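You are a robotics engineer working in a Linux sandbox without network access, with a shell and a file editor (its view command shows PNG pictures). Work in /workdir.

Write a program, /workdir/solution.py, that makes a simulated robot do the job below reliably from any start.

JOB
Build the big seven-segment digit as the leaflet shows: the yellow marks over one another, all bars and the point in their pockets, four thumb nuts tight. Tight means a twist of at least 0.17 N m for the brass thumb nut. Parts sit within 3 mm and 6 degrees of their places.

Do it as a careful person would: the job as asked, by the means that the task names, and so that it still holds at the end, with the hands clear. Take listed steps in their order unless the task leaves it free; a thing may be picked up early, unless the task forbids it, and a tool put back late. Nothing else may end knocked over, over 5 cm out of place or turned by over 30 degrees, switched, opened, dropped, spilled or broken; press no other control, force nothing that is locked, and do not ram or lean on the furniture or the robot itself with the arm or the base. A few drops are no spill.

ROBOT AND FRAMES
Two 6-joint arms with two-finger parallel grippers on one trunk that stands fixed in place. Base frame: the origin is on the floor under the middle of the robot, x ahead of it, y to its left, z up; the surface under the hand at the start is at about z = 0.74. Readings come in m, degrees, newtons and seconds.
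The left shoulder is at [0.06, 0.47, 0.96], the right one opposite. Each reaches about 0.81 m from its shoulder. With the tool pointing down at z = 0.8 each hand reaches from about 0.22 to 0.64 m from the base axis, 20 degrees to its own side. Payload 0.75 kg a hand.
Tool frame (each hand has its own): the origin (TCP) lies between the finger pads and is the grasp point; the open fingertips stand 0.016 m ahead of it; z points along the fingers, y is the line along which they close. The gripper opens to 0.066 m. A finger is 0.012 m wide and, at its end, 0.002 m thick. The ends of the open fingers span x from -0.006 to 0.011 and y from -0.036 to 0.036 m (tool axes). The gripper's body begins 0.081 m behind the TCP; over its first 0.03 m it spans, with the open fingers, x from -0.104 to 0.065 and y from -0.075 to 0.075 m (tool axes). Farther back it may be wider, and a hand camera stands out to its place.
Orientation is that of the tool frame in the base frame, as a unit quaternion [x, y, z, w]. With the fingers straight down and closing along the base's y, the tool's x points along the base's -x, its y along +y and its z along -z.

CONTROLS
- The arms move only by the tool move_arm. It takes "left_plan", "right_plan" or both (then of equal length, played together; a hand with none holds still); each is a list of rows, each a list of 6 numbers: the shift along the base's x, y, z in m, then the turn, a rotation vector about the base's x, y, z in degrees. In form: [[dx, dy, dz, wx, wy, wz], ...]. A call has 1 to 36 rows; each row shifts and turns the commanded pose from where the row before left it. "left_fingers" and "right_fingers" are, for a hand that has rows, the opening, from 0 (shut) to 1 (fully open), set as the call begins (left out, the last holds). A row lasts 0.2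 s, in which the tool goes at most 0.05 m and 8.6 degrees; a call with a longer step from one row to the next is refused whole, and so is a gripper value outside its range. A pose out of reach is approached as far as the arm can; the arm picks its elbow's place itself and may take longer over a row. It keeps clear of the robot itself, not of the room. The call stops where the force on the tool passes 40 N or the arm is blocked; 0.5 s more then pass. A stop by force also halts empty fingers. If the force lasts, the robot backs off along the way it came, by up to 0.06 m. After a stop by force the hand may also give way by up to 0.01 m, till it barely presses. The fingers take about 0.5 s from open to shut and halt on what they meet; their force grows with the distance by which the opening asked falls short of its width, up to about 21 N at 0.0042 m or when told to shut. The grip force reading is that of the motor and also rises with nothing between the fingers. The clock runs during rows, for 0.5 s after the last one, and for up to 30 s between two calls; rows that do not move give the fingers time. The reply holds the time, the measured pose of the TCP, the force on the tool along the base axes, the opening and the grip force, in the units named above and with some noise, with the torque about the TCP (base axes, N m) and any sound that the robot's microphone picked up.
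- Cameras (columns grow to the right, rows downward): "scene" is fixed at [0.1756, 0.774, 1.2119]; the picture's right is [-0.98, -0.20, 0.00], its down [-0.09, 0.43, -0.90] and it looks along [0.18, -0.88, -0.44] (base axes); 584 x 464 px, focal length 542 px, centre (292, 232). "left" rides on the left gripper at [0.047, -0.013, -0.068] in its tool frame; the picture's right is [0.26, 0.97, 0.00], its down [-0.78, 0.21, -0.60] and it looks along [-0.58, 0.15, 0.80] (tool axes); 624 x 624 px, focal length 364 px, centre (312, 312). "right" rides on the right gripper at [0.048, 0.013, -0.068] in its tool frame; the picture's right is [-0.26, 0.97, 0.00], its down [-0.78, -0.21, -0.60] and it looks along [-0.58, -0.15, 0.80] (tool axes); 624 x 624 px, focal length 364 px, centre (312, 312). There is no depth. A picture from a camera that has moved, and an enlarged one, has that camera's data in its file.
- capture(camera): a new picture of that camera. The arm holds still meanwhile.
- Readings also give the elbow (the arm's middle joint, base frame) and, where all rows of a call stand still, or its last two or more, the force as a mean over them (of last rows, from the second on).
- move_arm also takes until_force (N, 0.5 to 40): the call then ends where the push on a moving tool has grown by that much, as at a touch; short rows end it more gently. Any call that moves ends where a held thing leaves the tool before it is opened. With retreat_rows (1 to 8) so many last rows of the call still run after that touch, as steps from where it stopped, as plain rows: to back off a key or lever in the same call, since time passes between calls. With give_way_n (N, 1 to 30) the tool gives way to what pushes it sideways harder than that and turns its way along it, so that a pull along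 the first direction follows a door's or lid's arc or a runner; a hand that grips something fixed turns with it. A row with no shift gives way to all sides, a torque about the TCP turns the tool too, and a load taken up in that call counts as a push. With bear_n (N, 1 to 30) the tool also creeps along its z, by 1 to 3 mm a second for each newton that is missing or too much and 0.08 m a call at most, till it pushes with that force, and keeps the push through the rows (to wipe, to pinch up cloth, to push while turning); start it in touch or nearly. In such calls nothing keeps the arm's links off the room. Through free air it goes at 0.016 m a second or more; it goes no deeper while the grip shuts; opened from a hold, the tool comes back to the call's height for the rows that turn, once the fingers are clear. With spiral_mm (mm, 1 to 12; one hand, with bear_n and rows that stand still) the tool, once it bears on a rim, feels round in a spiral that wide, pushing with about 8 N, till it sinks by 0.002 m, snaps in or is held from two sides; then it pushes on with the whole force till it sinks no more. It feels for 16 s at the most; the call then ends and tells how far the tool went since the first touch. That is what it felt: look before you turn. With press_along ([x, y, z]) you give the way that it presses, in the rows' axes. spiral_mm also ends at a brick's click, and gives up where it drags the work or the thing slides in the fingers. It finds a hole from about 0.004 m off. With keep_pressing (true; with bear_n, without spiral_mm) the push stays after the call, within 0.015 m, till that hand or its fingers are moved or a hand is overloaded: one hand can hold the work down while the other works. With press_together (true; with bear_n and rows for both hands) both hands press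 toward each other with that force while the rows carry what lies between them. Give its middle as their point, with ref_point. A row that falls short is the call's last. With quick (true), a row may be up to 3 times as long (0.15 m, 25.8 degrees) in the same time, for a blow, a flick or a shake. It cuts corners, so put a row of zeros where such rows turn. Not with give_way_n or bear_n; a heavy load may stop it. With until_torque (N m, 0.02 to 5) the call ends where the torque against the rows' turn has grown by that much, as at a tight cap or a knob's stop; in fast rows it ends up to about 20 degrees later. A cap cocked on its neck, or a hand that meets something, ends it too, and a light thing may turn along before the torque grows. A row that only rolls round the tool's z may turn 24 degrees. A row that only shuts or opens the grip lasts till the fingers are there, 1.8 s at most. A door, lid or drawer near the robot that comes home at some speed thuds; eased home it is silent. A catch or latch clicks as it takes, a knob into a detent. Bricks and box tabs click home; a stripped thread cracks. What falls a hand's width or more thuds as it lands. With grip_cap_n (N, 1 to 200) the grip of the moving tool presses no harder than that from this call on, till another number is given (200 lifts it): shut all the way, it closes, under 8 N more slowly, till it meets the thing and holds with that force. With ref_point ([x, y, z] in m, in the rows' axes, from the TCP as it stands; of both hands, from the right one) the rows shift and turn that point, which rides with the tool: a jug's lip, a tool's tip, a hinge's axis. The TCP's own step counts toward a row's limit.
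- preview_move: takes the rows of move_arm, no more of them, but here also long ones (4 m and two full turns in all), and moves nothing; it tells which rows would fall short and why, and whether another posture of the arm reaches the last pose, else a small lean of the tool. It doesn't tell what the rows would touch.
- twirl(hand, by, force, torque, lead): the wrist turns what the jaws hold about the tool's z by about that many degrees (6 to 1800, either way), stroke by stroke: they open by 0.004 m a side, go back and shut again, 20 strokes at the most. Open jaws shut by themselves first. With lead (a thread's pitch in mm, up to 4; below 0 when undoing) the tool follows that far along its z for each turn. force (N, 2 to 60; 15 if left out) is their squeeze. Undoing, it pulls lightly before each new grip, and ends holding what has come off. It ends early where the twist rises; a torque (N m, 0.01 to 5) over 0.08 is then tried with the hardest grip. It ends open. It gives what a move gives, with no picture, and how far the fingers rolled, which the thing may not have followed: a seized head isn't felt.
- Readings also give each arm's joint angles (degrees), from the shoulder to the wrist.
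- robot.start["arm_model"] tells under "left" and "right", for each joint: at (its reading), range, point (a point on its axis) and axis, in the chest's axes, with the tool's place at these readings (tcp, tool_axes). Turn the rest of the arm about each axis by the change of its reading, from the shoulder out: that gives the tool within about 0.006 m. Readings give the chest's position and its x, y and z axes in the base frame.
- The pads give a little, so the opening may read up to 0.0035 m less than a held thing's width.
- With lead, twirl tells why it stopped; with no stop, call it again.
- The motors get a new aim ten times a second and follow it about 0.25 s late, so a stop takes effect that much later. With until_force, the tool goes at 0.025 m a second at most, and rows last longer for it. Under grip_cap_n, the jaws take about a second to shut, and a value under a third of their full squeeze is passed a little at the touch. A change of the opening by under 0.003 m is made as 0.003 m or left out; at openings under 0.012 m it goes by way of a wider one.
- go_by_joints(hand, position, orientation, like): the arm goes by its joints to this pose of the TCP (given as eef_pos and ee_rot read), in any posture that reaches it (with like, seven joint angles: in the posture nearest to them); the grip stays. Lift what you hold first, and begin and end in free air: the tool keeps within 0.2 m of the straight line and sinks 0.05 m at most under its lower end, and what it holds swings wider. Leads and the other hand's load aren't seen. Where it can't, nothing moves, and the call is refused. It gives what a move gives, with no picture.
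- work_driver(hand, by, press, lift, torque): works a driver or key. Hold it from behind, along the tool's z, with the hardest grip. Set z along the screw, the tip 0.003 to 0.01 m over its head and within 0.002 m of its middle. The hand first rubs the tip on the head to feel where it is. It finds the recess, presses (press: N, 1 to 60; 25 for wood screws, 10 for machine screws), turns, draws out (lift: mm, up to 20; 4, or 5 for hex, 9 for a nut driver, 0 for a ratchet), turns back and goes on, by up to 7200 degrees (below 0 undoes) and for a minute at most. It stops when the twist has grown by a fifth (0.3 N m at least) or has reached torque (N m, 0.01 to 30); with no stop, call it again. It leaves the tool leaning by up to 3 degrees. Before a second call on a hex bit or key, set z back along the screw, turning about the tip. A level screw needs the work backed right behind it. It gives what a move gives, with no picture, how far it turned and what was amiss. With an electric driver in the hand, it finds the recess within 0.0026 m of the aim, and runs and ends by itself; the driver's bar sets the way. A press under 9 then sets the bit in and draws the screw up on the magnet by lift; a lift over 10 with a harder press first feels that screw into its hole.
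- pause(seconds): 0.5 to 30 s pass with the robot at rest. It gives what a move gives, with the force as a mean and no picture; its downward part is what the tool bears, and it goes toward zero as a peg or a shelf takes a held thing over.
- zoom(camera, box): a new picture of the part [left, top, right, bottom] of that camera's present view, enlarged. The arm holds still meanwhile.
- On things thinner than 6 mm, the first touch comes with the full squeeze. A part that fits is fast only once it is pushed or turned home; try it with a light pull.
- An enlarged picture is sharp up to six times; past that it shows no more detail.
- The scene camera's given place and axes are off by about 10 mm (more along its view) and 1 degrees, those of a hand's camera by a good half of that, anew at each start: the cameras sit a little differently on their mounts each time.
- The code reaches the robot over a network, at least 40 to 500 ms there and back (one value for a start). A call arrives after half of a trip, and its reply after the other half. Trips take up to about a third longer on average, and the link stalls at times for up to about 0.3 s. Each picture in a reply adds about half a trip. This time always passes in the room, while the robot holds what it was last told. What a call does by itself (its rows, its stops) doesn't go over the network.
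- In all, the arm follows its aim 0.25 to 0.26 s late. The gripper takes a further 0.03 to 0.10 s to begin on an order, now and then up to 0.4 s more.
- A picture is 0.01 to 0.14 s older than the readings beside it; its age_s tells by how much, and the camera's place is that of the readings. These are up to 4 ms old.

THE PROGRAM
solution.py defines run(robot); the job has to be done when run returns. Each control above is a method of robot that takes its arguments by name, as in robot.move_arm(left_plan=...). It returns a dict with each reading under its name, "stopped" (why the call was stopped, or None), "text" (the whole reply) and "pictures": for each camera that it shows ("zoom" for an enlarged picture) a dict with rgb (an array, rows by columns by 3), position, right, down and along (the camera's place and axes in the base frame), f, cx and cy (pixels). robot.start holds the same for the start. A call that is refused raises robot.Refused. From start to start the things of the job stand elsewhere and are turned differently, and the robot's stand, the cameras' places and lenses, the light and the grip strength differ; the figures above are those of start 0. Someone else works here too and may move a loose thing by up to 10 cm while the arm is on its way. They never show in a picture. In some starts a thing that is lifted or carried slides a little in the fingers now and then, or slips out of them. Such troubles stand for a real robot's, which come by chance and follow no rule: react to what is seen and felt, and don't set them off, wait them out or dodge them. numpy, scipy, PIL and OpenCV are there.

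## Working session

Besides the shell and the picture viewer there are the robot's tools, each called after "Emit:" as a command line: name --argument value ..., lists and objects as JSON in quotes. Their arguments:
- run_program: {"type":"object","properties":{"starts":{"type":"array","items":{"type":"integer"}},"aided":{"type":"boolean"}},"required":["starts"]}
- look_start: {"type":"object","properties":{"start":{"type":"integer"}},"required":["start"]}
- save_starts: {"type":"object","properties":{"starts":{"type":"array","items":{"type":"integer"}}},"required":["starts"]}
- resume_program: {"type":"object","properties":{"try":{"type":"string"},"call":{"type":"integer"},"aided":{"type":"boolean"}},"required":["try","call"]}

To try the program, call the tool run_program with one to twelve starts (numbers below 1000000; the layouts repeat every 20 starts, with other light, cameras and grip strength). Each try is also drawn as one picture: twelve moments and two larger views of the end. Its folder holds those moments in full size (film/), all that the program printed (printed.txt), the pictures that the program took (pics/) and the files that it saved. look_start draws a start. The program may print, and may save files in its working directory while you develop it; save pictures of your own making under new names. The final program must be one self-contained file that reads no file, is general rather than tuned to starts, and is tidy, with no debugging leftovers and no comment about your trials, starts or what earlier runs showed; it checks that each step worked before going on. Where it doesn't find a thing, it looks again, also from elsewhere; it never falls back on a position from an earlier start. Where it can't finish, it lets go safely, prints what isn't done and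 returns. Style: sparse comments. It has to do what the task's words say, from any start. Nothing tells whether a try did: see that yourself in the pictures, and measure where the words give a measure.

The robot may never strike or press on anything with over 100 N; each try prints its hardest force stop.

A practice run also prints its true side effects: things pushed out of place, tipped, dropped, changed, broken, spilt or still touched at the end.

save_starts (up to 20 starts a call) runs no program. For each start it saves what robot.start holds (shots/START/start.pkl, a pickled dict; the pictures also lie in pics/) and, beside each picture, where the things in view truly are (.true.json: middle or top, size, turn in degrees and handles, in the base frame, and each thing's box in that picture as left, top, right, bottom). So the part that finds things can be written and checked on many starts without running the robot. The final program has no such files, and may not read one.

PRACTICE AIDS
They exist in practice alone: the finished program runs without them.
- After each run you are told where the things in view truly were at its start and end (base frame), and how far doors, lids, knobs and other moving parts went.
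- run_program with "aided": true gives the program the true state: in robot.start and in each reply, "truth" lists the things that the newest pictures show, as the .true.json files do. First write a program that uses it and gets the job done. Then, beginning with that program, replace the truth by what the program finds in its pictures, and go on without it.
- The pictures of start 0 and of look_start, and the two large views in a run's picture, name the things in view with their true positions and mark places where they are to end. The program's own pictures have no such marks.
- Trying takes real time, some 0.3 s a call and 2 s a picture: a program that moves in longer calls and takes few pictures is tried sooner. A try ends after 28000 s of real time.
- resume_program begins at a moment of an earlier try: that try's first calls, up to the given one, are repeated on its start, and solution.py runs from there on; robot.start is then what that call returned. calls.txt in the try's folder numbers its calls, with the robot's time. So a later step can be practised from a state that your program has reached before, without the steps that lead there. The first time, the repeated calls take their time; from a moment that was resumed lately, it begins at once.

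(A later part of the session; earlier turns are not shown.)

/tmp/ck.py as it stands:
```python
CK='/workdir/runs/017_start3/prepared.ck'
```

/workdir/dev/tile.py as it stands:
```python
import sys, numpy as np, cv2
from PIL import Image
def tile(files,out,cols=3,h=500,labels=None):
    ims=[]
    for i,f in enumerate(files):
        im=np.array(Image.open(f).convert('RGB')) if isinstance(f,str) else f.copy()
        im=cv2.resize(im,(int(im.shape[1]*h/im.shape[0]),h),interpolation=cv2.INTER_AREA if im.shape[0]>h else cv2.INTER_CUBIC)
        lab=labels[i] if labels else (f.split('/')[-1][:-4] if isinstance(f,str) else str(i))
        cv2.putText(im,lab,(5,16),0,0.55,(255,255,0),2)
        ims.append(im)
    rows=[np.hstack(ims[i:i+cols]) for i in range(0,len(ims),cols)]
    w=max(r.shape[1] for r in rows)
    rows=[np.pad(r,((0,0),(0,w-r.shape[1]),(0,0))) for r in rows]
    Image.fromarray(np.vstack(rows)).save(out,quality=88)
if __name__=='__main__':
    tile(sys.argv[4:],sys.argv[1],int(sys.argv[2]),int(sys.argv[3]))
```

```bash
cd /workdir && cat src/k_sight.py src/l_carry.py dev/x12.py dev/mk.sh dev/mkr.sh
```

```text
GROUPS = ((SPACER,), (NUT,), (BAR, POINT))
LOOKOUTS = [(-0.08, 0.32), (0.08, 0.32), (0, 0.41)]


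def levelled(pose, z):
    return frame(np.r_[pose[:2, 3], z], turn(EZ, yaw_of(pose)))


class Workplace:
    """Both hands and what they know of the work."""

    def __init__(self, robot):
        self.robot, self.world = robot, World()
        self.hands = [Hand(robot, side, self.world) for side in ('left', 'right')]

    def use(self, hand):
        for other in self.hands:
            if other is not hand:
                other.park()
        return hand

    def nearest_hands(self, point):
        return sorted(self.hands, key=lambda hand: norm(hand.shoulder - point))

    def first_views(self):
        for hand in self.hands:
            yield hand.placed(hand.lens)
        for x, y in itertools.product((0.42, 0.3, 0.52), (0, 0.12, -0.12, 0.25, -0.25)):
            hand = self.use(self.nearest_hands(np.array([x, y + MM, TRAY]))[0])
            q, oblique = hand.viewpoints(np.array([x, y, TRAY]), 0.37, orientations(range(-60, 61, 20), range(-20, 11, 10)))
            if len(q):
                hand.travel(q[np.argmax(oblique)])
                yield hand.snap()

    def find_base(self):
        for picture in self.first_views():
            fit = plates_in(picture, (BASE,), (-0.036, -0.012, 0.012, 0.036, 0.06)).get(BASE)
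            if fit:
                self.world.things.append(Thing(BASE, levelled(fit.pose, TRAY)))
                self.world.things[0].seat = np.eye(4)
                return
        raise Trouble('the base is nowhere to be seen')

    def varied_views(self, hand):
        """Joint positions that show the plates, each as unlike those before as can be."""
        room, turned = self.world.gauge(hand.outline()), orientations(range(-180, 180, 30), (-30, 0, 30), (-25, 0, 25))
        targets = apply(self.world.base, [(0, 0, 0.01), (0, 0.12 * hand.sign, 0.01)])
        views = np.array([q for target in targets for q in hand.viewpoints(target, 0.25, turned)[0]
                          if hand.pose_at(q)[2, 3] > 0.885 and room(hand.pose_at(q)) > 0.028])
        scaled = views * (1, 2, 1.5, 1.5, 1.5, 0.6)
        chosen = [np.argmin(np.abs(views[:, 3:] - (0, 1.2, 0)).sum(1))]
        while len(chosen) < 16:
            chosen.append(np.argmax(np.min([np.linalg.norm(scaled - scaled[k], axis=1) for k in chosen], axis=0)))
        return views[chosen]

    def calibrate(self, hand):
        """Learns how the arm and its camera differ from their readings, from pictures of the plates."""
        views, pictures, sightings = self.varied_views(self.use(hand)), [], []
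        second = hand is not self.hands[0]
        plates = {thing.shape: thing.pose for thing in self.world.all(*PLATES) if second}
        for batch in (views[:8], views[8:12], views[12:]):
            for q in sorted(batch, key=lambda q: q[5]):
                hand.travel(q)
                pictures.append(hand.snap())
                for shape, fit in plates_in(pictures[-1], PLATES).items():
                    sightings.append(Sighting(pictures[-1], fit))
                    plates.setdefault(shape, fit.pose)
            if BASE not in plates or len({id(sighting.q) for sighting in sightings}) < 6:
                continue
            misfit = calibrate(hand, sightings, plates, second, False)
            for reaches in (COARSE[1:], FINE):
                views_now = [hand.placed(picture.data, picture.q, picture.width) for picture in pictures]
                fits = [(picture, Fit(shape, [picture], pose, (5, 5, 5, 1.5, 1.5, 1.5), reaches))
                        for picture in views_now for shape, pose in plates.items()]
                refined = [Sighting(picture, fit) for picture, fit in fits if fit.support > 0.6 and fit.matches > 70]
                misfit = calibrate(hand, refined, plates, second, True) if len(refined) > 7 else [99]
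            print('calibration', hand.side, len(misfit), np.median(misfit).round(1), np.max(misfit).round(1))  #dbg
            if np.median(misfit) < 3:
                self.world.things = [Thing(shape, pose) for shape, pose in plates.items()] + self.world.loose(SPACER, NUT, BAR, POINT)
                self.world.all(BASE)[0].seat = np.eye(4)
                return
        raise Trouble('the ' + hand.side + ' camera could not be calibrated')

    def observe(self, picture, groups=GROUPS):
        """Brings the list of loose small parts up to date with a picture."""
        world = self.world
        carried = [hand.held for hand in self.hands]
        for shapes in groups:
            found = [Thing(fit.shape, fit.pose) for fit in parts_in(world, picture, shapes)]
            for old in world.loose(*shapes):
                replaced = any(norm(new.middle - old.middle) < 0.012 for new in found)
                if old not in carried and (replaced or in_view(picture, old, 1.6, world.solids(old))):
                    world.things.remove(old)
            world.things += found

    def look(self, target, distance, radius=None, hands=None, unlike=None):
        for hand in hands or self.nearest_hands(target):
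            picture = self.use(hand).look(target, distance, radius, unlike)
            if picture:
                return picture
        return None

    def survey(self, hand):
        for x, y in LOOKOUTS:
            picture = self.look(apply(self.world.base, (x, y * hand.sign, 0)), 0.29, hands=[hand])
            if picture:
                self.observe(picture)

    def prepare(self):
        for hand in self.hands:
            hand.synchronise()
        self.find_base()
        for hand in self.hands:
            self.calibrate(hand)
            self.survey(hand)


STUD_TIP = 0.068


class Carrier(Workplace):
    """Picks things up and puts them down."""

    def examine(self, thing):
        """Looks closely at a small part's place; gives the part as it is now, with the picture."""
        picture = self.look(thing.middle, 0.15, 0.06)
        if picture:
            self.observe(picture, [shapes for shapes in GROUPS if thing.shape in shapes])
        if thing in self.world.things:
            self.world.things.remove(thing)
        near = [other for other in self.world.loose(thing.shape) if norm(other.middle - thing.middle) < 0.015]
        if not near:
            raise Trouble('the ' + thing.shape.name + ' is not where it was')
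        return near[0], picture

    def pick(self, thing, plan, earlier):
        hand, shape = self.use(plan.hand), thing.shape
        if hand.width < FULL_OPENING - 0.004:
            hand.fingers(FULL_OPENING)
        hand.travel(hand.solve(moved(thing.pose @ plan.grasp, EZ * HOVER)))
        picture = hand.snap(thing.middle, shape.radius + 0.015)
        others = self.world.solids(thing)
        fit = Fit(shape, [picture], thing.pose, (2, 2, 1, 1, 1, 2), FINE, others)
        print(f'pick {shape.name} {hand.side} s{fit.support:.2f}', (gap(fit.pose, thing.pose) * np.repeat([1e3, 57.3], 3)).round(1), end=' ')  #dbg
        if fit.support < 0.5 or norm(gap(fit.pose, thing.pose)[:3]) > 0.005:
            raise Trouble('the ' + shape.name + ' has moved')
        thing.pose = Fit(shape, [picture, earlier], thing.pose, (2, 2, 1.5, 0.5, 0.5, 2), FINE[1:], others).pose
        hand.fingers(plan.width + 0.012)
        goal = thing.pose @ plan.grasp
        hand.sink(goal, FINGERTIP, 0.0, 1.2 * MM)
        print('err', (hand.error(goal, FINGERTIP) * np.repeat([1e3, 57.3], 3)).round(1), end=' ')  #dbg
        hand.fingers(0)
        print(f'w{hand.width * 1e3:.1f}')  #dbg
        if abs(hand.width + MM - plan.width) > 0.003:
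            hand.fingers(plan.width + 0.012)
            hand.straight(EZ * HOVER)
            raise Trouble('the ' + shape.name + ' was missed')
        grip, pinched = inv(hand.pose) @ thing.pose, apply(plan.grasp, FINGERTIP)
        rotation = aligning(grip[:3, :3] @ plan.grasp[:3, 1], EY) @ grip[:3, :3]
        hand.held, hand.grip = thing, frame(apply(grip, pinched) * (1, 0, 1) - rotation @ pinched, rotation)
        hand.straight(EZ * HOVER)

    def check_grip(self, hand, picture):
        """Measures how the load sits in the fingers; it may have slid or swung there."""
        shape, tool = hand.held.shape, picture.tool

        def attempt(slide, swing):
            pivot = tool @ frame(FINGERTIP - EZ * 3 * MM)
            guess = moved(pivot @ frame(rotation=turn(EY, swing)) @ inv(pivot) @ tool @ hand.grip, -EZ * slide)
            return Fit(shape, [picture], guess, (1, 0.5, 1, 1, 1.2, 1), FINE, axes=tool[:3, :3])
        fit = attempt(0, 0)
        if fit.support < 0.75:
            other = max((attempt(slide * MM, swing) for slide in (0, 3, 6) for swing in (-12, -6, 0, 6, 12)), key=lambda fit: fit.support)
            fit = other if other.support > fit.support + 0.15 else fit
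        print(f'  grip s{fit.support:.2f} n{fit.matches:.0f}', (gap(inv(tool) @ fit.pose, hand.grip) * np.repeat([1e3, 57.3], 3)).round(1), end=' ')  #dbg
        hand.grip, hand.held.pose = inv(tool) @ fit.pose, fit.pose
        return fit

    def check_base(self, picture, hand):
        world = self.world
        fit = Fit(BASE, [picture], levelled(world.base, TRAY), (1.5, 1.5, 0.4, 0.15, 0.15, 0.4), FINE, world.solids(*world.all(BASE)))
        print(f'base s{fit.support:.2f} n{fit.matches:.0f}', (gap(fit.pose, world.base) * np.repeat([1e3, 57.3], 3)).round(1))  #dbg
        world.put_base(fit.pose)
        return fit

    def release(self, hand, rise=HOVER):
        hand.held.pose = hand.pose @ hand.grip
        hand.fingers(hand.width + 0.011)
        hand.held = None
        hand.straight(EZ * rise)
def main(robot):
    job=Carrier(robot); job.prepare(); W=job.world; checkpoint(job,'prepared')
    for t in W.loose(SPACER):
        if apply(inv(W.base),t.middle)[1]<.22 and len(W.loose(SPACER))>4: W.things.remove(t)
    for stud in (2,0,3,1):
      for leg in range(3):
        try:
            seat=frame(STUDS[stud]+EZ*.012)
            t=min(W.loose(SPACER),key=lambda t:tilt_of(t.pose)/900+norm(t.middle-apply(W.base,STUDS[stud])))
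            t,pic=job.examine(t)
            plan=plan_next(job.hands,W,t,W.base@seat,.09); h=plan.hand
            print('plan',stud,plan.final,round(plan.cost,1),round(180-tilt_of(plan.goal@plan.grasp)),end=' ')
            job.pick(t,plan,pic)
            seat=inv(W.base)@plan.goal
            h.travel(h.solve(moved(W.base@seat@inv(h.grip),EZ*(.08 if plan.final else .04))))
            p=h.snap(); note(tag='hover'); job.check_grip(h,p)
            if plan.final: job.check_base(p,h)
            goal=W.base@seat@inv(h.grip); at=apply(h.grip,SPACER.middle)-goal[2,:3]*.01; n=len(LOG)
            if not plan.final:
                ok=h.sink(goal,at,-.001,2*MM); print(' down',ok,h.error(goal,at)*np.repeat([1e3,57.3],3)); job.release(h); continue
            ok=h.pass_rim(goal,at,.056,.005,.6*MM,LEVERS); print('|',end=''); ok=ok and h.pass_rim(goal,at,.0427,.005,.25*MM,LEVERS) and (h.sink(goal,at,.012,3*MM,LEVERS,True) and h.sink(goal,at,.001,3*MM,LEVERS,True)); print('  in',ok,(h.error(goal,at)*np.repeat([1e3,57.3],3)).round(1),n,len(LOG))
            if h.height(goal,at)>.003: h.snap(); h.straight(EZ*.03); return
            job.release(h,.075); t.seat=seat; t.pose=W.base@seat
            break
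        except Trouble as e: print('TROUBLE',e)
    h.snap(); checkpoint(job,'spacers')
#!/bin/bash
cat $(ls src/*.py | grep -v z_run) dev/rec.py "$@" > solution.py
cat >> solution.py <<'F'
def run(robot):
    robot=Rec(robot)
    try: main(robot)
    finally: robot.save()
F
python3 -c "compile(open('solution.py').read(),'s','exec')"
#!/bin/bash
# mkr.sh experiment checkpoint-file
echo "CK='/workdir/runs/$2'" > /tmp/ck.py; cd /workdir; dev/mk.sh /tmp/ck.py $1
python3 -c "import pickle;print('call',pickle.load(open('/workdir/runs/$2','rb'))['call'])"
```

```bash
cd /workdir && cat src/f_vision.py src/g_plates.py src/h_parts.py
```

```text
def ramp(value, start, end):
    return np.clip((value - start) / (end - start), 0, 1)


def likeness(rgb, paint):
    """How much colours look like a paint rather than like the wooden tray, from 0 to 1."""
    logs = np.log(rgb + np.float32(8))
    warm, dry, light = logs[..., 0] - logs[..., 1], logs[..., 1] - logs[..., 2], rgb.mean(-1)
    if paint == GOLD:
        golden = np.maximum(ramp(dry - 1.6 * warm, 0.17, 0.37), ramp(dry, 0.68, 0.92))
        glare = ramp(rgb[..., :2].min(-1), 240, 250)
        return np.maximum(glare, golden * ramp(warm, -0.2, -0.05) * ramp(warm - 0.25 * dry, 0.5, 0.35))
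    if paint == RED:
        return ramp(warm - 0.55 * dry, 0.08, 0.35)
    if paint == GREEN:
        return ramp(warm, 0, -0.2)
    if paint == PALE:
        return ramp(np.hypot(1.5 * (warm - 0.03), dry - 0.06), 0.36, 0.2) * ramp(light, 55, 85)
    if paint == DARK:
        return ramp(np.hypot(warm, dry - 0.05), 0.45, 0.25) * ramp(light, 130, 90)
    return np.ones_like(light)


def hidden(eye, points, solids, margin=0.0):
    """Which points lie behind any of these convex solids, seen from the eye."""
    result = np.zeros(len(points), bool)
    rays = points - eye
    reach = 1 - 0.6 * MM / np.linalg.norm(rays, axis=1)
    for planes in solids:
        slope = rays @ planes[:, :3].T
        share = (margin - planes[:, :3] @ eye - planes[:, 3]) / np.where(slope == 0, 1e-12, slope)
        enter = np.where(slope < 0, share, 0).max(1)
        leave = np.where(slope >= 0, share, 1).min(1)
        result |= (enter < leave) & (enter < reach)
    return result


class Picture:
    """A hand camera's picture with the camera's true pose and whatever stands in front of the scene."""

    def __init__(self, data, pose, blockers=()):
        self.rgb = data['rgb'].astype(np.float32)
        self.size = np.array(self.rgb.shape[1::-1])
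        self.focal, self.centre = data['f'], np.array([data['cx'], data['cy']]) - 0.5
        self.pose, self.blockers = pose, list(blockers)

    @property
    def eye(self):
        return self.pose[:3, 3]

    def local(self, points):
        return (points - self.eye) @ self.pose[:3, :3]

    def project(self, points):
        local = self.local(points)
        return local[..., :2] / np.maximum(local[..., 2:], 1e-3) * self.focal + self.centre

    def on_level(self, pixels, z):
        """Where the rays through these pixels meet the level z."""
        flat = (np.asarray(pixels, float) - self.centre) / self.focal
        rays = np.concatenate([flat, np.ones_like(flat[..., :1])], -1) @ self.pose[:3, :3].T
        return self.eye + rays * (z - self.eye[2]) / np.minimum(rays[..., 2:], -1e-3)

    def shows(self, points, also=(), margin=0.7 * MM):
        pixels = self.project(points)
        inside = (pixels > 3).all(1) & (pixels < self.size - 4).all(1)
        inside[inside] = ~hidden(self.eye, points[inside], [*self.blockers, *also], margin)
        return inside

    def sample(self, pixels):
        pixels = pixels.astype(np.float32)
        return cv2.remap(self.rgb, pixels[..., 0], pixels[..., 1], cv2.INTER_LINEAR, borderMode=cv2.BORDER_REPLICATE)


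def visible_edges(shape, pose, picture, others=()):
    """The model's edge points that the picture can show, and which of them lie on an outline."""
    eye = apply(inv(pose), picture.eye)
    toward = unit(eye - shape.points)
    a, b = (shape.face_a * toward).sum(1), (shape.face_b * toward).sum(1)
    outline = (a * b < 0) | (shape.kinds == 2)
    chosen = np.flatnonzero(np.where(shape.kinds == 0, outline, np.maximum(a, b) > 0.1))
    chosen = chosen[picture.shows(apply(pose, shape.points[chosen]), others)]
    chosen = chosen[~hidden(eye, shape.points[chosen], shape.solids, -0.15 * MM)]
    return chosen, outline[chosen]


def find_edges(shape, pose, picture, chosen, outline, reach):
    """Looks across each edge for its image: the offsets in pixels, their quality and how the pose moves them."""
    points = apply(pose, shape.points[chosen])
    pixels, local = picture.project(points), picture.local(points)
    along = unit(picture.project(points + 1e-4 * shape.tangents[chosen] @ pose[:3, :3].T) - pixels)
    across = np.c_[along[:, 1], -along[:, 0]]
    inward = picture.project(points + 1e-4 * shape.inward[chosen] @ pose[:3, :3].T) - pixels
    across *= np.where((inward * across).sum(1) > 0, -1, 1)[:, None]
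    scale = picture.focal / local[:, 2]
    width = max(reach * np.median(scale), 1.2)
    stride = max(0.5, width / 8)
    offsets = np.arange(-round(2.5 * width / stride) - 7, round(2.5 * width / stride) + 8) * stride
    line = pixels[:, None] + across[:, None] * offsets[:, None]
    colours = sum(picture.sample(line + along[:, None] * shift) for shift in (-1.5, 0, 1.5)) / 3
    colours = cv2.GaussianBlur(colours, (7, 1), 1.2)
    slope = np.linalg.norm(np.gradient(colours, axis=1), axis=2)
    inner, outer = np.roll(colours, 4, 1), np.roll(colours, -4, 1)
    quality = ramp(np.linalg.norm(inner - outer, axis=2) / (colours.mean(2) + 40), 0.04, 0.25)
    for paint in set(shape.paints[chosen]) - {ANY}:
        rows = shape.paints[chosen] == paint
        within, without = likeness(inner[rows], paint), likeness(outer[rows], paint)
        match = np.where(outline[rows, None], within * (1 - 0.7 * without), np.maximum(within, without))
        quality[rows] *= 0.08 + 0.92 * ramp(match, 0.05, 0.7)
    quality *= (slope > np.roll(slope, 1, 1)) & (slope >= np.roll(slope, -1, 1))
    quality[:, :4] = quality[:, -4:] = 0
    rows, best = np.arange(len(chosen)), (quality * np.exp(-0.5 * (offsets / width) ** 2)).argmax(1).clip(1, None)
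    before, peak, after = (slope[rows, best + k] for k in (-1, 0, 1))
    found = offsets[best] + stride * np.clip((before - after) / np.minimum(2 * (before + after) - 4 * peak, -1e-6), -1, 1)
    push = np.c_[across, -(across * local[:, :2]).sum(1) / local[:, 2]] * scale[:, None] @ picture.pose[:3, :3].T
    noise = np.hypot(0.3, 0.1 * MM * scale)
    jacobian = np.c_[push, np.cross(points - pose[:3, 3], push)]
    return np.c_[found / noise, quality[rows, best], np.maximum(0.35 * width / noise, 1.5), jacobian / noise[:, None]]


class Fit:
    """A model's pose as fitted to pictures; support is the share of its edges that were found there."""

    def __init__(self, shape, pictures, guess, spread, reaches, others=(), axes=np.eye(3), start=None):
        self.shape, self.pose = shape, guess if start is None else start
        self.support, self.matches, self.knowledge = 0.0, 0.0, np.zeros((6, 6))
        scaled = np.kron(np.eye(2), axes.T) / (np.array(spread) * np.repeat([MM, np.pi / 180], 3))[:, None]
        prior = scaled.T @ scaled
        for reach in reaches:
            seen = [(picture, *visible_edges(shape, self.pose, picture, others)) for picture in pictures]
            found = [find_edges(shape, self.pose, *view, reach * MM) for view in seen if len(view[1]) > 3]
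            if not found:
                self.support, self.matches = 0.0, 0.0
                break
            table = np.concatenate(found)
            (offset, quality, tolerance), jacobian = table[:, :3].T, table[:, 3:]
            step, pull = np.zeros(6), prior @ gap(guess, self.pose)
            for _ in range(6):
                weight = quality / (1 + ((offset - jacobian @ step) / tolerance) ** 2)
                weight *= min(1, 25 * len(found) / (weight.sum() + 1e-9)) / (tolerance / 1.5)
                self.knowledge = jacobian.T @ (jacobian * weight[:, None])
                step = np.linalg.solve(self.knowledge + prior, jacobian.T @ (weight * offset) + pull)
            self.pose = nudged(self.pose, step)
            self.matches = (np.sqrt(quality) * (np.abs(offset - jacobian @ step) < 3)).sum()
            self.support = self.matches / len(table)
        self.doubt = np.sqrt(np.diag(np.linalg.inv(self.knowledge + prior)))


COARSE, FINE = (9, 6, 3, 1.5, 0.7, 0.4), (2.5, 1.2, 0.6, 0.3)


def blobs(picture, paint, least=12):
    """Outlines of the patches of this paint."""
    mask = (likeness(cv2.blur(picture.rgb, (3, 3)), paint) > 0.5).astype(np.uint8)
    mask = cv2.morphologyEx(mask, cv2.MORPH_OPEN, np.ones((3, 3), np.uint8))
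    outlines = cv2.findContours(mask, cv2.RETR_EXTERNAL, cv2.CHAIN_APPROX_NONE)[0]
    return [outline[:, 0] for outline in outlines if cv2.contourArea(outline) >= least]


def extent(points):
    """Middle, length, width and heading of the smallest level rectangle around these points."""
    middle, (length, width), heading = cv2.minAreaRect((points[:, :2] / MM).astype(np.float32))
    if length < width:
        length, width, heading = width, length, heading + 90
    return np.r_[np.array(middle) * MM, points[0, 2]], length, width, heading


def plates_in(picture, shapes, levels=(-0.012, 0.012, 0.036)):
    """Fits of the plates whose yellow marks show in the picture."""
    face = np.array([(x, y, 0.0) for x in (-78, -70, 70, 85) for y in (-25, 0, 25)]) * MM
    found = {}
    for outline, level in itertools.product(blobs(picture, GOLD, 150), levels):
        middle, length, width, heading = extent(picture.on_level(outline, TRAY + level))
        if not (45 < length < 95 and 7 < width < 0.55 * length):
            continue
        for shape, side in itertools.product(shapes, (90, -90)):
            rotation = turn(EZ, heading + side)
            guess = frame(middle - rotation @ shape.mark, rotation)
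            probes = apply(guess, face + EZ * shape.mark[2])
            probes = probes[picture.shows(probes)]
            if len(probes) < 4 or likeness(picture.sample(picture.project(probes)[None]), shape.paint).mean() < 0.6:
                continue
            fit = Fit(shape, [picture], guess, (20, 20, 20, 6, 6, 6), COARSE)
            if fit.support > 0.6 and fit.matches > max(90, found[shape].matches if shape in found else 0):
                found[shape] = fit
    return found


def cross_matrix(v):
    return np.cross(np.eye(3), v)


class Sighting:
    """A plate's pose relative to a hand camera, at known joint readings."""

    def __init__(self, picture, fit):
        self.q, self.shape, self.seen = picture.q, fit.shape, inv(picture.pose) @ fit.pose
        carried = np.block([[np.eye(3), -cross_matrix(fit.pose[:3, 3] - picture.eye)], [np.zeros((3, 3)), np.eye(3)]])
        wobble = carried @ np.diag(np.repeat([0.35 * MM, np.radians(0.08)], 3) ** 2) @ carried.T
        self.weights = np.linalg.cholesky(np.linalg.inv(np.linalg.inv(fit.knowledge + np.eye(6) * 100) + wobble)).T


def calibrate(arm, sightings, plates, fixed_base, trusted):
    """Finds the arm's joint offsets and camera mount, and the plates' poses; returns each sighting's misfit."""
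    shapes = [shape for shape in plates if any(sighting.shape is shape for sighting in sightings)]
    level = {shape: frame(plates[shape][:3, 3] * (1, 1, 0) + EZ * TRAY, turn(EZ, yaw_of(plates[shape]))) for shape in shapes}
    degree = np.pi / 180
    spread = [np.full(6, 2 * degree), np.repeat([5 * MM, 0.7 * degree], 3), np.array([25 if fixed_base else 0.1] * 2 + [25]) * MM]
    for shape in shapes:
        loose = 1e-4 if fixed_base else 1
        tilt = 0.001 if angle(plates[shape][:3, 2], plates[BASE][:3, 2]) < 1.5 and trusted else 1
        spread.append([loose, loose, 1e-5, 1e-4, 1e-4, loose] if shape is BASE else [1, 1, 1, tilt, tilt, 1])
    spread = np.concatenate(spread)

    def adopt(x):
        x = x * spread
        arm.offset, arm.mount, arm.shift = x[:6], nudged(arm.nominal_mount, x[6:12]), x[12:15]
        plates.update({shape: nudged(level[shape], step) for shape, step in zip(shapes, x[15:].reshape(-1, 6))})
        return np.array([s.weights @ gap(arm.pose_at(s.q) @ arm.mount @ s.seen, plates[s.shape]) for s in sightings])

    x, trust = np.zeros(len(spread)), np.ones((len(sightings), 1))
    for tolerance in (300, 30, 10, 5, 4, 4):
        misfit = adopt(x)
        slopes = np.array([((adopt(x + step) - misfit) * trust).ravel() * 1e4 for step in np.eye(len(x)) * 1e-4])
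        x = x - np.linalg.solve(slopes @ slopes.T + np.eye(len(x)), slopes @ (misfit * trust).ravel() + x)
        trust = (1 + (adopt(x) ** 2).sum(1, keepdims=True) / tolerance ** 2) ** -0.5
    return np.linalg.norm(adopt(x), axis=1)


def postures(shape):
    """Orientations in which a small part may be found."""
    def around(tilt, axis, span, step):
        return [turn(EZ, yaw) @ turn(axis, tilt) for yaw in range(0, span, step)]
    if shape is SPACER:
        return [np.eye(3)] + around(90, EY, 180, 15) + around(50, EY, 360, 30)
    if shape is NUT:
        return [rotation for tilt in (0, 180) for rotation in around(tilt, EY, 30, 10)] + [
            rotation for tilt in (27, 42, 56, 88) for rotation in around(tilt, EY, 360, 24)]
    if shape is POINT:
        return [np.eye(3), turn(EY, 180)] + around(85, EY, 360, 20)
    return around(0, EX, 180, 8) + around(180, EX, 180, 12) + around(88, EX, 360, 12)


def resting(shape, rotation, middle, floor):
    """The pose with the shape's middle over this place and its lowest corner on the floor."""
    lowest = ((shape.corners - shape.middle) @ rotation[2]).min()
    return frame(np.r_[middle[:2], floor - lowest] - rotation @ shape.middle, rotation)


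class PaintMap:
    """A picture's likeness to one paint, at a coarse scale, for matching silhouettes."""
    BORDER = 120

    def __init__(self, picture, paint):
        distance = norm(picture.on_level(picture.size * (0.5, 0.4), TRAY) - picture.eye)
        self.picture, self.zoom = picture, min(1.0, 1500 * min(distance, 0.4) / picture.focal)
        small = cv2.resize(picture.rgb, None, fx=self.zoom, fy=self.zoom, interpolation=cv2.INTER_AREA)
        self.map = np.pad(likeness(cv2.GaussianBlur(small, (3, 3), 0.6), paint), self.BORDER).astype(np.float32)
        for outline in cv2.findContours((self.map > 0.5).astype(np.uint8), cv2.RETR_LIST, cv2.CHAIN_APPROX_NONE)[0]:
            if 0 < cv2.contourArea(outline, True) < (0.011 * picture.focal * self.zoom / min(distance, 0.4)) ** 2:
                cv2.fillPoly(self.map, [outline], 1)

    def pixels(self, points):
        return (self.picture.project(points) + 0.5) * self.zoom - 0.5 + self.BORDER

    def source(self, pixels):
        return (np.asarray(pixels) - self.BORDER + 0.5) / self.zoom - 0.5

    def outlines(self, hulls, pose):
        return [cv2.convexHull(self.pixels(apply(pose, hull)).clip(-9e3, 9e3).astype(np.float32))[:, 0] for hull in hulls]

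    def match(self, shape, pose, slack=0):
        """How well the silhouette covers paint and only paint, and the pose moved to where it does so best."""
        outlines = self.outlines(shape.hulls, pose)
        low = np.concatenate(outlines).min(0).astype(int) - 4
        mask = np.zeros(np.minimum(np.concatenate(outlines).max(0).astype(int) + 6 - low, 200)[::-1], np.uint8)
        for outline in outlines:
            cv2.fillConvexPoly(mask, ((outline - low) * 8).astype(np.int32), 1, shift=3)
        (left, top), (height, width) = low - slack, np.array(mask.shape) + 2 * slack
        window = self.map[max(top, 0):top + height, max(left, 0):left + width]
        if window.shape != (height, width):
            return 0.0, pose
        rim = cv2.dilate(mask, np.ones((7, 7), np.uint8)) - cv2.dilate(mask, np.ones((3, 3), np.uint8))
        template = (mask / max(mask.sum(), 1) - 0.8 * rim / max(rim.sum(), 1)).astype(np.float32)
        _, score, _, where = cv2.minMaxLoc(cv2.matchTemplate(window, template, cv2.TM_CCORR))
        middle = apply(pose, shape.middle)
        return score, moved(pose, self.picture.on_level(self.source(self.pixels(middle) + where - slack), middle[2]) - middle)

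    def erase(self, hulls, pose):
        if self.picture.local(apply(pose, np.concatenate(hulls)))[:, 2].min() > 0.01:
            for outline in self.outlines(hulls, pose):
                cv2.fillConvexPoly(self.map, outline.round().astype(np.int32), 0)
                cv2.polylines(self.map, [outline.round().astype(np.int32)], True, 0, 4)


def fit_resting(world, shape, pictures, guess, leeway, others=()):
    """Fits a part that lies on something: its lowest corner stays at the height that it has in the guess."""
    floor, flat = apply(guess, shape.corners)[:, 2].min(), abs(guess[2, 2]) > 0.995
    fit, tilt = None, 0.3 if flat else 10
    for reaches in ((leeway, leeway * 0.6, 0.8), (0.8, 0.4, 0.25)):
        fit = Fit(shape, pictures, guess, (6, 6, 0.5, tilt, tilt, 12), reaches, others, start=fit and fit.pose)
        guess = resting(shape, (guess if flat else fit.pose)[:3, :3], apply(fit.pose, shape.middle), floor)
    if shape in (SPACER, POINT):
        x, y, _ = fit.pose[:3, 2]
        heading = yaw_of(guess) if flat else math.degrees(math.atan2(y, x))
        fit.pose[:3, :3] = guess[:3, :3] if flat else turn(EZ, heading) @ turn(EY, tilt_of(fit.pose))
    corners = apply(fit.pose, shape.corners)
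    inset = apply(fit.pose, shape.middle + 0.75 * (shape.corners - shape.middle))
    fit.afloat = abs((corners[:, 2] - world.floor(inset)).min())
    return fit


def identify(world, paints, shapes, pixel):
    """The best fit of any of these shapes, in any posture, around a pixel."""
    picture, best = paints.picture, None
    spot = picture.on_level(pixel, TRAY + 0.012)
    spot = picture.on_level(pixel, world.floor(spot) + 0.012)
    for floor in set(world.floor(spot + raised(circle(0, 0, 16, 6), 0)).round(3)):
        guesses = []
        for shape in shapes:
            for rotation in postures(shape):
                guess = resting(shape, rotation, spot, floor)
                middle = apply(guess, shape.middle)
                guess = moved(guess, picture.on_level(pixel, middle[2]) - middle)
                guesses.append((*paints.match(shape, guess, 24 if shape is BAR else 10), shape))
        guesses = sorted((entry for entry in guesses if entry[0] > 0.3), key=lambda entry: -entry[0])
        upright = [entry for entry in guesses if entry[1][2, 2] > 0.99][:3]
        for _, guess, shape in upright + [entry for entry in guesses[:8] if entry[1][2, 2] < 0.99]:
            fit = fit_resting(world, shape, [picture], guess, 2.5)
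            fit.cover = paints.match(shape, fit.pose)[0]
            fit.merit = fit.support + 0.6 * fit.cover + 0.04 * (guess[2, 2] > 0.99) - 0.15 * ramp(fit.afloat, 0.003, 0.008)
            if best is None or fit.merit > best.merit:
                best = fit
    return best


def parts_in(world, picture, shapes):
    """Fits of the loose small parts of these shapes, all of one paint, that the picture shows whole."""
    paints, found = PaintMap(picture, shapes[0].paint), []
    for thing in world.things:
        if thing.seat is not None and thing.shape in shapes:
            paints.erase(thing.shape.hulls, thing.pose)
        elif thing.shape in PLATES and NUT in shapes:
            paints.erase([thing.shape.points[thing.shape.paints == GOLD]], thing.pose)
    tried = np.zeros(paints.map.shape, np.uint8)
    for _ in range(60):
        solid = cv2.morphologyEx((paints.map > 0.5).astype(np.uint8), cv2.MORPH_CLOSE, np.ones((3, 3), np.uint8))
        solid = cv2.morphologyEx(solid, cv2.MORPH_OPEN, np.ones((5, 5), np.uint8))
        _, thickness, _, pixel = cv2.minMaxLoc(cv2.distanceTransform(solid, cv2.DIST_L2, 3) * (tried == 0))
        if thickness < 2:
            break
        labels = cv2.connectedComponents(solid)[1]
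        blob = labels == labels[pixel[::-1]]
        spot = picture.on_level(paints.source(pixel), TRAY + 0.012)
        pixel_size = picture.local(spot)[2] / picture.focal / paints.zoom
        x, y, _ = apply(inv(world.base), spot)
        sprawls = np.ptp(np.argwhere(blob), axis=0).max() * pixel_size > (0.16 if BAR in shapes else 0.07)
        if sprawls or not (-0.24 < x < (0.16 if -0.15 < y < 0.33 else 0.24) and -0.47 < y < 0.5):
            tried[blob] = 1
            continue
        cv2.circle(tried, pixel, int(np.clip(0.011 / pixel_size, 3, 60)), 1, -1)
        fit = identify(world, paints, shapes, paints.source(pixel)) if thickness * pixel_size > 0.003 else None
        if fit and fit.support > 0.55 and fit.cover > 0.5 and fit.matches > 25:
            paints.erase(fit.shape.hulls, fit.pose)
            if in_view(picture, fit, 1.5 if fit.shape is POINT else 1.05):
                found.append(fit)
    return found


def in_view(picture, thing, swell, others=()):
    """Whether the picture shows the whole of a thing's place, swollen by this factor."""
    shape = thing.shape
    return picture.shows(apply(thing.pose, shape.middle + swell * (shape.cloud[::5] - shape.middle)), others).all()
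```

```bash
cd /workdir && cat dev/rec.py dev/lib.py dev/pv.py dev/e.py dev/p2.py; ls runs | tail -20; df -h /workdir | tail -1
```

```text
import pickle, time, os
LOG=[]
class Rec:
    def __init__(s,robot):
        s.r=robot; s.start=robot.start; s.Refused=robot.Refused
        s.add('start',{},robot.start)
    def add(s,name,kw,r):
        d={k:v for k,v in r.items() if k!='pictures'}
        d['pictures']={c:{a:b for a,b in p.items() if a!='rgb'} for c,p in r['pictures'].items()}
        LOG.append((name,kw,d))
    def __getattr__(s,name):
        def f(**kw):
            r=getattr(s.r,name)(**kw); s.add(name,kw,r); return r
        return f
    def save(s):
        pickle.dump(LOG,open('log.pkl','wb'))
def note(**k): LOG[-1][2].update(k)
np.set_printoptions(suppress=True,linewidth=200,precision=2)
def describe(world): return [(t.shape.name,t.pose.copy(),None if t.seat is None else t.seat.copy()) for t in world.things]
SHAPES={s.name:s for s in (BASE,BOARD,REFLECTOR,SPACER,NUT,BAR,POINT)}
def restore(world,things):
    world.things=[]
    for n,p,s in things:
        t=Thing(SHAPES[n],p); t.seat=s; world.things.append(t)
HANDKEYS='offset mount nominal_mount shift q command aim bias synced width parked grip'.split()
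def checkpoint(job,name):
    st=dict(things=describe(job.world),call=len(LOG)-1+BASECALL[0],hands=[{k:getattr(h,k) for k in HANDKEYS}|dict(lens={k:v for k,v in h.lens.items() if k!='rgb'},held=h.held and job.world.things.index(h.held)) for h in job.hands])
    pickle.dump(st,open(f'{name}.ck','wb')); print('checkpoint',name,'call',st['call'])
BASECALL=[0]
def resumed(cls,robot,file):
    st=pickle.load(open(file,'rb')); BASECALL[0]=st['call']
    class R: pass
    old=robot.start; s=dict(old); s['pictures']={sd:h['lens']|dict(rgb=np.zeros((624,624,3),'u1')) for sd,h in zip(('left','right'),st['hands'])}
    s.setdefault('chest position',[0,0,.96])
    for sd in ('left','right'):
        for k,v in (('_joint angles',[0,0,0,90,0,90,0]),('_eef_pos',[.3,0,1]),('_ee_rot',[0,1,0,0]),('_gripper_width',.066),('_force',[0,0,0]),('_torque',[0,0,0])): s.setdefault(sd+k,v)
    robot.start=s; job=cls(robot); restore(job.world,st['things'])
    for h,d in zip(job.hands,st['hands']):
        for k in HANDKEYS: setattr(h,k,d.get(k,getattr(h,k)))
        if 'aim' not in d: h.aim=h.forward(h.command)
        h.held=None if d['held'] is None else job.world.things[d['held']]
    pickle.dump(st,open('resumed.ck','wb'))
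    return job
import glob,pickle,json,sys,time,os
for _f in sorted(glob.glob('/workdir/src/*.py')): exec(compile(open(_f).read(),_f,'exec'))
exec(open('/workdir/dev/rec.py').read())
LOG.append(('',{},{}))
from PIL import Image
from tile import tile
np.set_printoptions(suppress=True,linewidth=220,precision=2)
class FakeRobot:
    def __init__(s,start):
        s.start=start
        for p in start['pictures'].values(): p.setdefault('rgb',np.zeros((624,624,3),'u1'))
def loadrun(name):
    """log entries with rgb attached (lazy path)"""
    d=f'/workdir/runs/{name}'; L=pickle.load(open(d+'/log.pkl','rb'))
    F=[f for f in sorted(glob.glob(d+'/pics/*.png'),key=lambda f:int(os.path.basename(f).split('_')[0])) if not os.path.basename(f).startswith('000_')]
    P=[r for n,k,r in L[1:] if r['pictures']]
    for f,r in zip(F[::-1],P[::-1]): r["file"]=f
    return L,P
def data(r):
    d=dict(list(r['pictures'].values())[0]); d['rgb']=np.array(Image.open(r['file']).convert('RGB')); return d
def overlay(pic,items,gain=1.2,fingers=None,im=None):
    im=np.clip(pic.rgb*gain,0,255).astype('u1') if im is None else im
    for shape,pose,*col in items:
        c,o=visible_edges(shape,pose,pic)
        for u in pic.project(apply(pose,shape.points[c])): cv2.circle(im,(int(u[0]*16),int(u[1]*16)),14,col[0] if col else (255,0,255),-1,cv2.LINE_AA,4)
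    return im
def picof(a,r):
    d=data(r); q=a.refined(r['q'],camera_pose(d)@inv(a.nominal_mount),2e-4)
    return a.placed(d,q,r['width'])
def calib_run(name,verbose=True):
    L,P=loadrun(name); rb=FakeRobot(L[0][2]); A={s:Hand(rb,s,World()) for s in ('left','right')}; plates={}; out=[]
    for side,a in A.items():
        pics=[picof(a,r) for r in P if r.get('tag')=='cal' and r['side']==side]
        S=[]
        for p in pics:
            for sh,f in plates_in(p,(BASE,BOARD,REFLECTOR)).items(): S.append(Sighting(p,f)); plates.setdefault(sh,f.pose)
        m=calibrate(a,S,plates,side=='right',False); n0=len(S)
        for reaches in (COARSE[1:],FINE):
            pics=[a.placed(p.data,p.q,.066) for p in pics]; S=[]; F=[]
            for p in pics:
                for sh,g in plates.items():
                    f=Fit(sh,[p],g,(5,5,5,1.5,1.5,1.5),reaches)
                    if f.support>.6 and f.matches>70: S.append(Sighting(p,f)); F.append((p,f))
            m2=calibrate(a,S,plates,side=='right',True)
        out+=[(a.placed(p.data,p.q,.066),f.shape) for p,f in F]
        if verbose: print(name[9:],side[0],n0,len(S),'mis',np.median(m).round(1),m.max().round(1),'|',np.median(m2).round(1),m2.max().round(1),'off',np.degrees(a.offset),'cam',gap(a.mount,a.nominal_mount)*np.repeat([1000,57.3],3),'sh',a.shift*1000)
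    if verbose: print('    ',*[(sh.name[:4],(p[:3,3]*1000).round(1).tolist(),np.degrees(rotvec(p)).round(2).tolist()) for sh,p in plates.items()])
    return A,plates,P,out
RUNS=[os.path.basename(f) for f in sorted(glob.glob('/workdir/runs/012*'))]

def cal_cached(name):
    f=f'/workdir/runs/{name}/cal.pkl'
    if not os.path.exists(f):
        A,plates,P,out=calib_run(name); pickle.dump(({s:(a.offset,a.mount,a.shift) for s,a in A.items()},{s.name:p for s,p in plates.items()}),open(f,'wb'))
    c,pl=pickle.load(open(f,'rb')); L,P=loadrun(name); rb=FakeRobot(L[0][2]); A={s:Hand(rb,s,World()) for s in c}
    for s in c: A[s].offset,A[s].mount,A[s].shift=c[s]
    return A,{s:pl[s.name] for s in (BASE,BOARD,REFLECTOR)},P,L
def drawhull(im,pic,pts,col=(0,255,255)):
    l=pic.local(pts); H=ConvexHull(pts); E=[]
    for a,b in itertools.combinations(range(len(pts)),2):
        for t in np.linspace(0,1,12): E.append(pts[a]+(pts[b]-pts[a])*t)
    E=np.array(E); E=E[pic.local(E)[:,2]>.004]; u=np.clip(pic.project(E),-3000,3000)
    cv2.polylines(im,[(cv2.convexHull(u.astype('f4'))*16).astype('i4')],True,col,1,cv2.LINE_AA,4)
KIND={'white spacer':SPACER,'brass thumb nut':NUT,'red segment bar':BAR,'red decimal point':POINT}
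BASES={0:(.385,-.08),2:(.385,-.08),1:(.385,.02),13:(.385,.02),8:(.385,-.03),5:(.435,-.13),7:(.435,-.03),9:(.435,-.03),16:(.435,-.03),11:(.435,.02),18:(.435,.02),3:(.485,-.03),4:(.485,-.03),6:(.485,-.03),14:(.485,-.03),17:(.485,-.03),12:(.485,-.08),15:(.485,-.08),19:(.485,-.08),10:(.535,-.08)}
def truth_parts(L,name,base):
    b=BASES[int(name.split('start')[1])%20]; M=base@inv(frame((*b,.749))); out=[]
    for n,k,r in L:
        for t in r.get('truth',[]):
            if t['name'] in KIND:
                p=apply(M,t['centre'])
                if not any(norm(p-o[1])<.004 for o in out): out.append((KIND[t['name']],p,t['tilt'],t['yaw']))
    return out
def world_of(plates):
    W=World(); W.things=[Thing(s,p) for s,p in plates.items()]; W.all(BASE)[0].seat=np.eye(4); return W
def ckload(name,ck='prepared'):
    L,P=loadrun(name); rb=FakeRobot(L[0][2]); job=resumed(Workplace,rb,f'/workdir/runs/{name}/{ck}.ck')
    return job,L,P
def picj(job,r):
    h=job.hands[r['side']=='right']; h.q=r['q']; return h.placed(data(r),None,r['width'])
def errs(L,a,b):
    for i in range(a,min(b,len(L))):
        n,k,r=L[i]; sd='left' if 'left_plan' in k else 'right'
        print(i,n[:4],(r['err']*np.repeat([1e3,57.3],3)).round(1) if 'err' in r else '',round(r.get('lag',0)*1e3,1),r.get(sd+'_force',''),r.get('stopped') or '')
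def heldov(job,r,gain=1.3):
    p=picj(job,r); it=[(SHAPES[n],T) for n,T,s in r['things'] if not r['held'] or n!=r['held'][0] or s is not None]
    if r['held']: it.append((SHAPES[r['held'][0]],p.tool@r['held'][1],(0,255,255)))
    return overlay(p,it,gain)
from lib import *
# pv.py size cols RUN:idx ... overlays
ims=[]
for a in sys.argv[3:]:
    n,ii=a.split(':'); ck='prepared' if os.path.exists(f'/workdir/runs/{n}/prepared.ck') else 'resumed'
    job,L,P=ckload(n,ck)
    for i in ii.split(','):
        raw=i.endswith('r'); i=i.rstrip('r')
        r=L[int(i[1:])][2] if i[0]=='c' else P[int(i)]
        ims.append(np.clip(data(r)['rgb']*1.3,0,255).astype('u1') if raw else heldov(job,r))
tile(ims,'../view/a.jpg',int(sys.argv[2]),int(sys.argv[1]))
from lib import *
# e.py RUN a b : error log
L,P=loadrun(sys.argv[1])
for i in range(int(sys.argv[2]),min(int(sys.argv[3]),len(L))):
    n,k,r=L[i]; sd='left' if 'left_plan' in k else 'right'
    print(i,n[:4],r.get('phase','')[:4],(r['err']*np.repeat([1e3,57.3],3)).round(1) if 'err' in r else '',round(r.get('lag',0)*1e3,1),r.get(sd+'_force',''),np.degrees(r['q']-r['c']-r['sag']).round(1) if 'c' in r else '',r.get('stopped') or '')
from lib import *
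def show(t,goal,rise):
    t0=time.time()
    try: p=plan_next(H,W,t,goal,rise)
    except Trouble as e: return 'FAIL'
    return f"{p.hand.side[0]}{'' if p.final else '>'}{p.cost:.1f}/{180-tilt_of(t.pose@p.grasp):.0f},{180-tilt_of(p.goal@p.grasp):.0f}"+(f'[{time.time()-t0:.0f}s]' if time.time()-t0>1.5 else '')
for n in RUNS:
    A,plates,P,L=cal_cached(n); W=World(); restore(W,pickle.load(open(f'../runs/{n}/world.pkl','rb'))); H=list(A.values())
    print(n,W.base[:2,3])
    for t in W.all(SPACER)[:4]: print('  sp',round(tilt_of(t.pose)),[show(t,W.base@frame(s+EZ*.012),.09) for s in STUDS])
    for sh,z in ((BOARD,.032),(REFLECTOR,.0344)):
        t=W.all(sh)[0]; print('  ',sh.name,show(t,W.base@frame(EZ*z),.06),end=''); t.seat=frame(EZ*z); t.pose=W.base@t.seat
    B=W.all(BAR); print('  bars',[show(B[i%len(B)],W.base@frame((x*MM,y*MM,.0344),turn(EZ,90*(i<3))),.05) for i,(x,y) in enumerate(CROSS_BARS+UPRIGHT_BARS)])
    for t in W.all(NUT)[:2]: print('  nut',round(tilt_of(t.pose)),[show(t,W.base@frame(s+EZ*.066),.04) for s in STUDS])
013_start7
014_start0
015_start0
016_start0
017_start0
017_start11
017_start3
017_start7
018_start3
019_start3
020_start3
021_start3
022_start3
023_start3
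024_start3
025_start3
026_start0
026_start11
026_start3
026_start7
/dev/vda        252G  2.2G   79G   3% /
```

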